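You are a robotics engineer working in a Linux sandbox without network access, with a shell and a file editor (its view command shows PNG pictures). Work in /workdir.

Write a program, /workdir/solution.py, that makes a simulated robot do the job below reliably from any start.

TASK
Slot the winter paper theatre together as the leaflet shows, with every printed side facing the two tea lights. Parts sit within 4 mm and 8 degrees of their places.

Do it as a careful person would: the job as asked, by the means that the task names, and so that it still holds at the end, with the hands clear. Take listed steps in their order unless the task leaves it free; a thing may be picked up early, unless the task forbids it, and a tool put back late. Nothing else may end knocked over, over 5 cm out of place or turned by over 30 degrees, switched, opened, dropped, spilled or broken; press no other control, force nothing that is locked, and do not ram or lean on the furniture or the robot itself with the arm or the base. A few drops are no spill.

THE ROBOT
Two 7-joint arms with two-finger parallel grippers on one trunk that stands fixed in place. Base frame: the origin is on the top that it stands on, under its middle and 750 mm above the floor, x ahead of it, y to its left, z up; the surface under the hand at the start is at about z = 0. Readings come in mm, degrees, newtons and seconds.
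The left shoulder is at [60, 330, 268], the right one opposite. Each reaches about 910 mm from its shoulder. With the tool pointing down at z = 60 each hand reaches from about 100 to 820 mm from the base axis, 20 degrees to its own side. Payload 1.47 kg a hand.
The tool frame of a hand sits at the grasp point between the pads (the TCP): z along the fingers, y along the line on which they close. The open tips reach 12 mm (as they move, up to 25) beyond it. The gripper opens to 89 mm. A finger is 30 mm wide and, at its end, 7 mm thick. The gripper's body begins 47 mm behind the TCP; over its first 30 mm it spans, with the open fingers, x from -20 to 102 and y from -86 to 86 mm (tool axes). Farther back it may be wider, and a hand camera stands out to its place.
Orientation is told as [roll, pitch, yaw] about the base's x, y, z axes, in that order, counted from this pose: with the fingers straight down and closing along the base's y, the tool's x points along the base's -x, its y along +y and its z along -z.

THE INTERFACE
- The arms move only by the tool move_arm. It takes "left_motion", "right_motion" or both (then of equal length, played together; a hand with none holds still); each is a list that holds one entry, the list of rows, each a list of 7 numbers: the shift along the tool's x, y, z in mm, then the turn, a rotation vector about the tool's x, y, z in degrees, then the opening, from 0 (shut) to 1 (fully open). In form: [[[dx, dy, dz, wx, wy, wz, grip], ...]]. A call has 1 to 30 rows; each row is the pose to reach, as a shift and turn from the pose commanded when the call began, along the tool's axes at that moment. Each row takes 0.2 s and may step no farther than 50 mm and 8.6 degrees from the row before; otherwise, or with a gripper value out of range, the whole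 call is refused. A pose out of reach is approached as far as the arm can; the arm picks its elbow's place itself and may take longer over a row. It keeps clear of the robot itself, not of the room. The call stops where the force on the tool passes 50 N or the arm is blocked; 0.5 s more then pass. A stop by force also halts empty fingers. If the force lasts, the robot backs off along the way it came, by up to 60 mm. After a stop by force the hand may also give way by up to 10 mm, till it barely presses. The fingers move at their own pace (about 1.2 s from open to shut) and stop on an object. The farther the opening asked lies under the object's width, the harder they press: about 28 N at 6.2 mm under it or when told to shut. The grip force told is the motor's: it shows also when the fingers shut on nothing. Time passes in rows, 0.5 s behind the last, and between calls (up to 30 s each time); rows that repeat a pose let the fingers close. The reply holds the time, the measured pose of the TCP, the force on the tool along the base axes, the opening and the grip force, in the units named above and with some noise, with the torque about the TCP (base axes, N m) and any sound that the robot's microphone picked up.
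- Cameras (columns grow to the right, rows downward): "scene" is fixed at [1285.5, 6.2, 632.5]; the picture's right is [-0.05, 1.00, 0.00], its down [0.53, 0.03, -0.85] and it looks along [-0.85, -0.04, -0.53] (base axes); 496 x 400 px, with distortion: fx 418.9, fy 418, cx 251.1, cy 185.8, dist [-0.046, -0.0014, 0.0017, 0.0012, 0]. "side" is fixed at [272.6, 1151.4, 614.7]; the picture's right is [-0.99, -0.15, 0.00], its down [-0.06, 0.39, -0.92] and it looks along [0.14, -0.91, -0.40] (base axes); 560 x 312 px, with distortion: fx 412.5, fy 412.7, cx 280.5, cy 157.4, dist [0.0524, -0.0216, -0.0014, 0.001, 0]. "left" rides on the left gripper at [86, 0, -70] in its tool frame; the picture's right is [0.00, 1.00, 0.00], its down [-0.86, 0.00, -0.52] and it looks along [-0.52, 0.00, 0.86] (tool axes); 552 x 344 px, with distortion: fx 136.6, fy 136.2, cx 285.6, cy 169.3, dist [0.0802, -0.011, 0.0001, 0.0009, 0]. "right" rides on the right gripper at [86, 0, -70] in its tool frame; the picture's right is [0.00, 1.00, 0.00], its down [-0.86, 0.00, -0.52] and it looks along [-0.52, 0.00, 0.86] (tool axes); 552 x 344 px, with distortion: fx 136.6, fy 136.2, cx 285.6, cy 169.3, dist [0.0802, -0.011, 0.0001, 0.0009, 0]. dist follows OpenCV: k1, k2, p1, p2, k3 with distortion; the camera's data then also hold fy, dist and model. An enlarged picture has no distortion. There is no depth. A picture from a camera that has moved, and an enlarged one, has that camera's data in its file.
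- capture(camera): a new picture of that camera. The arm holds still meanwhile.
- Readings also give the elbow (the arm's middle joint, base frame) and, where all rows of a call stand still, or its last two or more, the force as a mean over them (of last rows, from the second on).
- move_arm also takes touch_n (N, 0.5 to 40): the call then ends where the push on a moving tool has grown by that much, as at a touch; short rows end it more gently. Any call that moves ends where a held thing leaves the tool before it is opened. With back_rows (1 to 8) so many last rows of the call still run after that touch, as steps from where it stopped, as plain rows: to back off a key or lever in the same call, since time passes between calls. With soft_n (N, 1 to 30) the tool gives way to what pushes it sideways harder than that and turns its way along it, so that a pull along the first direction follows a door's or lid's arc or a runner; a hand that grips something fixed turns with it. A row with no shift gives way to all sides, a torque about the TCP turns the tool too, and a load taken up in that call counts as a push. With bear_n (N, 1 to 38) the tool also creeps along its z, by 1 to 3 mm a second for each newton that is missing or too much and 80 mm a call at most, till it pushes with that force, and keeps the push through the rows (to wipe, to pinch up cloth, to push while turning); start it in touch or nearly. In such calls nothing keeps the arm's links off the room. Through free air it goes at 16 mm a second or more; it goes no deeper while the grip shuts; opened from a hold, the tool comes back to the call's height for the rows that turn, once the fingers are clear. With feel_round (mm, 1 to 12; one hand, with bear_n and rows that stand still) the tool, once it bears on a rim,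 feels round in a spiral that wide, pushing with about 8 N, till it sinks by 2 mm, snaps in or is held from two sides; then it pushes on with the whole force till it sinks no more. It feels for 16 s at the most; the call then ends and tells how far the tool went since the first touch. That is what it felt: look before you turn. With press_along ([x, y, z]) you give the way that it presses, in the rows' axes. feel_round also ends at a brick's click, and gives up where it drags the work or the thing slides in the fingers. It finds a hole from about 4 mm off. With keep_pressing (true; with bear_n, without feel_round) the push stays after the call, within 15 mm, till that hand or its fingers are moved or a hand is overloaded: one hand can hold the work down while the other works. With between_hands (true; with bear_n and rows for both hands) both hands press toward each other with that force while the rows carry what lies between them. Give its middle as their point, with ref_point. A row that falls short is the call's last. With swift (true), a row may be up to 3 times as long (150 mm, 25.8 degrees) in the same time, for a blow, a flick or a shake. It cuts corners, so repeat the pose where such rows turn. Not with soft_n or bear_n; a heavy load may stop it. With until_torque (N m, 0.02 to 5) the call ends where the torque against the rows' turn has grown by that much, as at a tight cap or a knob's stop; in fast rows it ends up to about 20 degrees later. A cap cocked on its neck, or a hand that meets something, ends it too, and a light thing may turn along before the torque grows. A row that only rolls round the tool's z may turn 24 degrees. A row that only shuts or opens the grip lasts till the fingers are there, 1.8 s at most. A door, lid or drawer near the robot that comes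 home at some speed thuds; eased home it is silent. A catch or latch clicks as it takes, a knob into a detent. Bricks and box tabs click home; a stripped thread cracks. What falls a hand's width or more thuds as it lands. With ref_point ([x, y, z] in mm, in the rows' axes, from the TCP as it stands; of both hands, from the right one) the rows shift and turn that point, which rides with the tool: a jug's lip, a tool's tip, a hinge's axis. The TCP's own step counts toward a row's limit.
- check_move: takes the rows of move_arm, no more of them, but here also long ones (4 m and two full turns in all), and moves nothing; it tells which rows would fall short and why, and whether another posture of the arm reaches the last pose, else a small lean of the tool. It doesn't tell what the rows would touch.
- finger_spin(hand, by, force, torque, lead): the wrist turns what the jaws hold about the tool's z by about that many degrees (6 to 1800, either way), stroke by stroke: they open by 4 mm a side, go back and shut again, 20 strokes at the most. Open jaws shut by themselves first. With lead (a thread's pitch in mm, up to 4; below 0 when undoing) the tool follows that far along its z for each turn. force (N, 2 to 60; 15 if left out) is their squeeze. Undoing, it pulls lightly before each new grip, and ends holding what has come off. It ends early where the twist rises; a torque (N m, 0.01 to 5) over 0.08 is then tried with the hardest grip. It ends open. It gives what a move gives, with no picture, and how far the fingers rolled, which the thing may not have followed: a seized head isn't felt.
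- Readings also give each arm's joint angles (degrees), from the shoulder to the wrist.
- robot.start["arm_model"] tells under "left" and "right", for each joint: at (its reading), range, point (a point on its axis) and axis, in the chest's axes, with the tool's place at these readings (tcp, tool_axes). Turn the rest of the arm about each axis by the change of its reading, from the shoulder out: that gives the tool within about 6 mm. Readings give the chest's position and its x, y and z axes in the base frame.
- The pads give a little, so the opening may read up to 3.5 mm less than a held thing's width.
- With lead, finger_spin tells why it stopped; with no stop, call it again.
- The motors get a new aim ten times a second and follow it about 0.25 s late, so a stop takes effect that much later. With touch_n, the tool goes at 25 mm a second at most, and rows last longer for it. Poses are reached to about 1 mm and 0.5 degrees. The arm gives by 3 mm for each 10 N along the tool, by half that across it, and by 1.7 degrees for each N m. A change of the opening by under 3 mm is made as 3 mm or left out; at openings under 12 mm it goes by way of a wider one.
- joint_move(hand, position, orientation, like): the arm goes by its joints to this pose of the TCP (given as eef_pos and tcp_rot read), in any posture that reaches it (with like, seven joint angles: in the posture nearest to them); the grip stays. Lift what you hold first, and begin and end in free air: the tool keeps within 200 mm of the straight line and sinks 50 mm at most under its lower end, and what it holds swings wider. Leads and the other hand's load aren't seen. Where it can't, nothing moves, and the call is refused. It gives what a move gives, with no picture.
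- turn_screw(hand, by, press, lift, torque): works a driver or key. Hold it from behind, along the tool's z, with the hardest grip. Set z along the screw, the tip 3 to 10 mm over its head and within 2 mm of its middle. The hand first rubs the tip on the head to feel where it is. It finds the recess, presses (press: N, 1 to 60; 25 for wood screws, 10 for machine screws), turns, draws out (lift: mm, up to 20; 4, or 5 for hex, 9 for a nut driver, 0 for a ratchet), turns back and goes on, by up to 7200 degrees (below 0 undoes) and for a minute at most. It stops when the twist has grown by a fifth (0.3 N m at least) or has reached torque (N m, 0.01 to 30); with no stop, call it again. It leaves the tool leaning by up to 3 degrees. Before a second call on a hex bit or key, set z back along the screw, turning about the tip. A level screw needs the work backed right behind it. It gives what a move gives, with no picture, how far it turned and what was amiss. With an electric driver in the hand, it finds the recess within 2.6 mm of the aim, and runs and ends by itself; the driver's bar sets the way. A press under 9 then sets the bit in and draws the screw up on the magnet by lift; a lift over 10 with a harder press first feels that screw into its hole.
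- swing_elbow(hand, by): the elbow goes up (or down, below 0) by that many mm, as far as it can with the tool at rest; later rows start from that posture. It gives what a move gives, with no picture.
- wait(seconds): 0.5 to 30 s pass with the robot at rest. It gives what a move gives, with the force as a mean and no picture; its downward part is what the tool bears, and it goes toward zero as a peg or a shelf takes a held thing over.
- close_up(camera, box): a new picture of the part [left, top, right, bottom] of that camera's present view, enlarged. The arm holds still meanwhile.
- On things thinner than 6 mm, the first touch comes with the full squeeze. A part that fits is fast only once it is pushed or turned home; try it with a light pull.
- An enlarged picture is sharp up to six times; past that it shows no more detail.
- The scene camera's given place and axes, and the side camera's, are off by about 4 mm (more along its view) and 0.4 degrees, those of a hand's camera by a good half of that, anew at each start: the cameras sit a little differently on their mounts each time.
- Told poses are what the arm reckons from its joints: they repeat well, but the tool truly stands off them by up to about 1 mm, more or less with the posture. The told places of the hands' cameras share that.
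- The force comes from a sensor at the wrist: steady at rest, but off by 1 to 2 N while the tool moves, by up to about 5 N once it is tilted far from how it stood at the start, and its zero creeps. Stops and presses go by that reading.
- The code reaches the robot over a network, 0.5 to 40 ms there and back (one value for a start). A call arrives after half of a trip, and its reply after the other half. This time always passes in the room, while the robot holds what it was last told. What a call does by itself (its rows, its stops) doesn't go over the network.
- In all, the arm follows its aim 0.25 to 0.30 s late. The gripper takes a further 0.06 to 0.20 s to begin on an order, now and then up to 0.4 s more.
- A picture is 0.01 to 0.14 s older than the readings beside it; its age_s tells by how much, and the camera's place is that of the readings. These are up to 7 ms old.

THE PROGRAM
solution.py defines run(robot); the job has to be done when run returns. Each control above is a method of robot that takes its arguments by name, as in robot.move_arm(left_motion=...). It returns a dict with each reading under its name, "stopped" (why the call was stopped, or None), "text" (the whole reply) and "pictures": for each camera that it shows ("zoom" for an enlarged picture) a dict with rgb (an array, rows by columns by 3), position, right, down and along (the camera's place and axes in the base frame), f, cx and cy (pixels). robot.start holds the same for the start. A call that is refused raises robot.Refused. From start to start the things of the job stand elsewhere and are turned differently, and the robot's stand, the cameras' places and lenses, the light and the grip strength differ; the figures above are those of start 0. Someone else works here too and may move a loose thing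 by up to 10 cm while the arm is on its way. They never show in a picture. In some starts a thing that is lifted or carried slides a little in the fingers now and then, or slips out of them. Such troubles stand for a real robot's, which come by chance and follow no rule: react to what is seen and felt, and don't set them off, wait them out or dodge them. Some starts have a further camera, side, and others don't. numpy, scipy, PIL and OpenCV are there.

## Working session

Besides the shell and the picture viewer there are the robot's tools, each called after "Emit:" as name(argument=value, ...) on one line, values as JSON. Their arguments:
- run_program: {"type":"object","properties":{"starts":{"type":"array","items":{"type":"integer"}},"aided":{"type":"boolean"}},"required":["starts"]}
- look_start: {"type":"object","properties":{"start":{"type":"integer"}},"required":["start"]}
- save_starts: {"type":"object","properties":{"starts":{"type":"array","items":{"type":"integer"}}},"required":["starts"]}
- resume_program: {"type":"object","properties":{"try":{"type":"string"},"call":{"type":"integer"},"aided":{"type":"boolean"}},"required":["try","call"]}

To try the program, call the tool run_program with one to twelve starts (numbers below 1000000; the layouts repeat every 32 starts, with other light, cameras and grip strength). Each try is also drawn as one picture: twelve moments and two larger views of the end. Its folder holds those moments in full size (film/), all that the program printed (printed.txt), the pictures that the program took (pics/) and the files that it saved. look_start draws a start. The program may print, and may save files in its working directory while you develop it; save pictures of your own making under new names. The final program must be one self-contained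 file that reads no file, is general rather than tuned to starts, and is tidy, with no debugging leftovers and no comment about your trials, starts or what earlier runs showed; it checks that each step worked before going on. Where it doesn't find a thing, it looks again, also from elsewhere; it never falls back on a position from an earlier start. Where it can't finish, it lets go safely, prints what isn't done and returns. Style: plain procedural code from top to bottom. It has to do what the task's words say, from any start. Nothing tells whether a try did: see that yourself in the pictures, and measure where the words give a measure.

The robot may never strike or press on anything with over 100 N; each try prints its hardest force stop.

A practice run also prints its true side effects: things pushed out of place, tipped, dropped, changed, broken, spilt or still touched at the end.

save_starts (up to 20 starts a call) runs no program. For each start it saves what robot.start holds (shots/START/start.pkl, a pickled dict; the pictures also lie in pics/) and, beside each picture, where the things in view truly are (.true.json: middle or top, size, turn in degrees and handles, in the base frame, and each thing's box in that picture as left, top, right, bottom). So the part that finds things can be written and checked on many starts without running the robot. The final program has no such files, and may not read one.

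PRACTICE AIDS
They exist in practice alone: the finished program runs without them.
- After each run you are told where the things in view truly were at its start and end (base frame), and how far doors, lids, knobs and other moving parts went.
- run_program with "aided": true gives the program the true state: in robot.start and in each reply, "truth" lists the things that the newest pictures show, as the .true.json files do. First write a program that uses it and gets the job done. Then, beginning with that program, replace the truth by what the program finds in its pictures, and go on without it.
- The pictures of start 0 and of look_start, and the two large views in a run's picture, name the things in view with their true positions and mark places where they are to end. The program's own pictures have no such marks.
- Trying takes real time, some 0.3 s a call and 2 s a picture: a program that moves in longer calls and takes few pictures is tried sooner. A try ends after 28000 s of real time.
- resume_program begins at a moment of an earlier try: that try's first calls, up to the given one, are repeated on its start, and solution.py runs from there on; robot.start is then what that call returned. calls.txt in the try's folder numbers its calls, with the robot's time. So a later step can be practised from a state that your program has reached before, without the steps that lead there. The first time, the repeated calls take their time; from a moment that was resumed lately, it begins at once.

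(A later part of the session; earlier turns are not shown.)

```bash
cd /workdir && cat dev/x4.py dev/x6.py && ls runs && ls runs/022_start0 | head -50
```

```text
def pinch_tool(F, x, z, angle, width, flip, depth=1.5):
    up = -1 if F[2, 1] < 0 else 1
    return F @ pose(x, 0, z, pitch=-angle) @ pose(roll=-90 * up) @ pose(yaw=90 + 180 * flip) @ pose(z=tip_reach(width) - depth) @ DOWN
def truth_of(name):
    look("scene", around(pose(*tool_pose(state["h"])[:3, 3]), 200))
    return [(t["centre"], t["yaw"], t["tilt"]) for t in _TRUTH["last"] if _NAMES[name] in t["name"]]
def try_pinch(name, hand, F, x, z, angle, width, extra=10, back=0.0, flip=None, lift=110):
    state["h"] = hand
    tools = [pinch_tool(F, x, z, angle, width, f) for f in (0, 1)]
    sc = solve_joints(state["arms"][hand], tools)[1]; tool = tools[int(np.argmax(sc)) if flip is None else flip]
    set_grip(hand, width + extra); bring(hand, raised(tool, 100)); glide(hand, raised(tool, 8))
    glide(hand, raised(tool, -4), 0.5, touch_n=2); print(name, "touch", untwist(inv(tool) @ tool_pose(hand)).round(1), state["reading"][hand + "_wrist_force"], grip_width(hand))
    if back: glide(hand, raised(tool_pose(hand), back))
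    set_grip(hand, max(width - 8, 0)); print("  closed", grip_width(hand), state["reading"][hand + "_finger_force"], state["reading"][hand + "_wrist_force"], truth_of(name))
    keep("pinch", look(hand, at(tool_pose(hand), grid([-30, 30], [-40, 40], [0, 30]))))
    glide(hand, raised(tool_pose(hand), 10), 3); glide(hand, raised(tool_pose(hand), lift), 15); call("wait", seconds=3); print("  lifted", grip_width(hand), truth_of(name), tool_pose(hand)[:3, 3], "call", _CALLS[0])
    return tool
def drop_back(hand, tool, width):
    glide(hand, raised(tool, 10), 15); glide(hand, raised(tool, 1), 1, touch_n=2); set_grip(hand, width + 10); glide(hand, raised(tool, 100))
def run(robot):
    restore(robot)
    for name, hand, *p in [("cottage", "left", 0, 24, 0, 34), ("deer", "left", 0, -4.5, 0, 20), ("sleigh", "left", 0, -4.5, 0, 20), ("star crest", "left", 64, 7, 90, 14), ("hill", "right", 68.5, 75, 0, 13), ("night sky", "right", 75 - 15 + 11, 112 - 15 + 11, -45, 42)]:
        drop_back(hand, try_pinch(name, hand, np.array(FL[name]), *p), p[-1])
FL = {'cottage': [[-1.0, 0.0, 0.0, 332.0], [-0.0, -0.0, -1.0, 374.0], [0.0, -1.0, 0.0, 1.5], [0.0, 0.0, 0.0, 1.0]], 'deer': [[-0.9925, 0.0, 0.1219, 418.4807], [-0.1219, -0.0, -0.9925, 363.5401], [0.0, -1.0, 0.0, 1.5], [0.0, 0.0, 0.0, 1.0]], 'fox': [[-0.9998, 0.0, 0.0175, 510.8806], [-0.0175, -0.0, -0.9998, 355.0539], [0.0, -1.0, 0.0, 1.5], [0.0, 0.0, 0.0, 1.0]], 'snowman': [[0.0, 0.0, 1.0, 448.5], [-1.0, 0.0, 0.0, -243.0], [0.0, -1.0, 0.0, 19.5], [0.0, 0.0, 0.0, 1.0]], 'sleigh': [[-0.9945, 0.0, 0.1045, 600.4636], [-0.1045, -0.0, -0.9945, 348.54], [0.0, -1.0, 0.0, 1.5], [0.0, 0.0, 0.0, 1.0]], 'star crest': [[-0.866, -0.0, -0.5, 312.25], [0.5, -0.0, -0.866, 189.4856], [0.0, -1.0, 0.0, 1.5], [0.0, 0.0, 0.0, 1.0]], 'moon crest': [[-0.8636, -0.0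, -0.5043, 504.5475], [0.5043, -0.0, -0.8636, 103.2376], [0.0, -1.0, 0.0, 14.5], [0.0, 0.0, 0.0, 1.0]], 'night sky': [[1.0, 0.0, 0.0, 290.0], [0.0, 0.0, 1.0, -621.0], [0.0, -1.0, 0.0, 1.5], [0.0, 0.0, 0.0, 1.0]], 'hill': [[-0.866, -0.0, -0.5, 177.0], [0.5, -0.0, -0.866, -657.5026], [0.0, -1.0, 0.0, 1.5], [0.0, 0.0, 0.0, 1.0]], 'forest': [[0.866, -0.0, -0.5, 357.0], [0.5, 0.0, 0.866, -771.4974], [0.0, -1.0, 0.0, 1.5], [0.0, 0.0, 0.0, 1.0]], 'curtain': [[-0.866, 0.0, 0.5, 534.0], [-0.5, -0.0, -0.866, -116.5026], [0.0, -1.0, 0.0, 19.5], [0.0, 0.0, 0.0, 1.0]], 'icicles': [[-0.866, -0.0, -0.5, 594.0], [0.5, -0.0, -0.866, -515.5026], [0.0, -1.0, 0.0, 14.5], [0.0, 0.0, 0.0, 1.0]], 'first comb': [[-0.9962, 0.0, 0.0872, 555.6927], [-0.0872, -0.0, -0.9962, -428.0571], [0.0, -1.0, 0.0, 6.5], [0.0, 0.0, 0.0, 1.0]]}

def still_there(hand, thing, reach):
    measure(look(hand, around(state["poses"][thing] @ pose(40 * (thing == "panel rack")), 150)), thing, reach); return True
def tell(*a): pass
leans = own = draw = tell
_keep = keep
def keep(tag, *a, **k):
    if tag.startswith("drop"): _keep(tag, *a, **k)
def run(robot):
    start = robot.start
    state.update(robot=robot, reading=start, poses={}, corrections={}, grips=dict.fromkeys(HANDS, 1.0),
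                 parts={name: (card["rack"], card["in_rack"]) for name, card in CARDS.items()},
                 cameras={name: as_view(picture) for name, picture in start["pictures"].items()},
                 arms={hand: {"chest": np.array(start["chest position"], float), **{key: np.array(value, float) for key, value in start["arm_model"][hand].items()}} for hand in HANDS})
    for hand in HANDS: state["cameras"][hand]["pose"] = inv(tool_pose(hand)) @ state["cameras"][hand]["pose"]
    survey(); P = state["poses"]; checkpoint("a"); P["gone"] = pose(0, 0, -500)
    rng = np.random.default_rng(int(abs(start["left_eef_pos"][0] * 10)))
    for name in CARDS:
        try:
            if name == "sleigh": CARDS[name]["jaws"] = (20, 0, 14); g = [finger_pose(0, 20, yaw, 0, 3) for yaw in (0, 180)]; r = rooms_at(name, state["parts"][name], HANDS, g)[..., 0]; h, k = np.unravel_index(r.argmax(), r.shape); hand, grasp, turn, place = HANDS[h], g[k], np.eye(4), None
            else: merit, hand, grasp, turn, place = plan(name)
            state["parts"][name] = state["parts"][name][0], state["parts"][name][1] @ turn
            origin = part_pose(name)
            if not take(name, hand, grasp): state["parts"][name] = ("gone", np.eye(4)); continue
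            if name in list(CARDS)[:9] and rng.random() < 0.25 and place[0] == "stage" and put(name, *place): continue
            if rng.random() < 0.45:
                glide(hand, pose(*origin[:3, 1] * rng.choice([-1, 1]) * rng.uniform(3, 8), 0) @ raised(origin @ grasp, rng.uniform(30, 90)), touch_n=5)
            else:
                goal = P["stage"] @ CARDS[name]["on_stage"] @ grasp; t = rng.uniform(0.25, 1.0); now = tool_pose(hand)
                mid = pose(*((goal - now)[:2, 3] * t), max(0, 190 + CARDS[name]["grip"] * (name in PANELS) - now[2, 3]) * (name not in list(CARDS)[:4])) @ now @ pose(yaw=rng.uniform(-30, 30))
                bring(hand, mid)
            set_grip(hand, 40)
        except Unfinished as e: print(e)
        spot = part_pose(name)[:3, 3]; state["parts"][name] = ("gone", np.eye(4)); glide(hand, raised(tool_pose(hand), 100)); set_grip(hand, 20)
        views = views_from_all_sides(spot, 170, rng.uniform(0, 120))
        _pk.dump(dict(name=name, spot=spot, views=[{**v, "rgb": cv2.imencode(".png", v["rgb"].astype(np.uint8))[1]} for v in views], state={k: state[k] for k in ("poses", "parts", "grips", "corrections")}, truth=_TRUTH.get("last")), open(f"drop{_CALLS[0]:04d}_{name.replace(' ', '_')}.pkl", "wb"))
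        print("DROP", name, len(views), _CALLS[0])
    checkpoint("z"); print("\n" * 5 + "." * 0)
_print = print; _LOG = open("log.txt", "w")
def print(*a, **k):
    _print(*a, **k, file=_LOG, flush=True)
    if a and str(a[0]).startswith(("scene", "DROP")): _print(*a)
001_start0
004_start0
005_start1
006_start0
007_start0
008_start0
009_start0
010_start3
011_start3
011_start35
011_start7
012_start3
013_start0
013_start11
013_start3
013_start8
014_start3
015_start1
015_start6
016_start1
016_start12
016_start13
016_start14
016_start18
016_start19
016_start2
016_start4
016_start5
016_start6
016_start7
016_start9
017_start8
018_start8
019_start8
020_start8
021_start8
022_start0
022_start11
022_start14
022_start3
023_start0
024_start2
calls.txt
drop0105_cottage.pkl
drop0139_deer.pkl
drop0168_fox.pkl
drop0198_snowman.pkl
drop0225_night_sky.pkl
drop0307_icicles.pkl
drop0344_curtain.pkl
drop0379_first_comb.pkl
drop0415_second_comb.pkl
drop0445_moon_crest.pkl
drop0480_star_crest.pkl
drop0511_sleigh.pkl
film
film.png
log.txt
pics
printed.txt
solution.py
state_a.pkl
state_z.pkl
```

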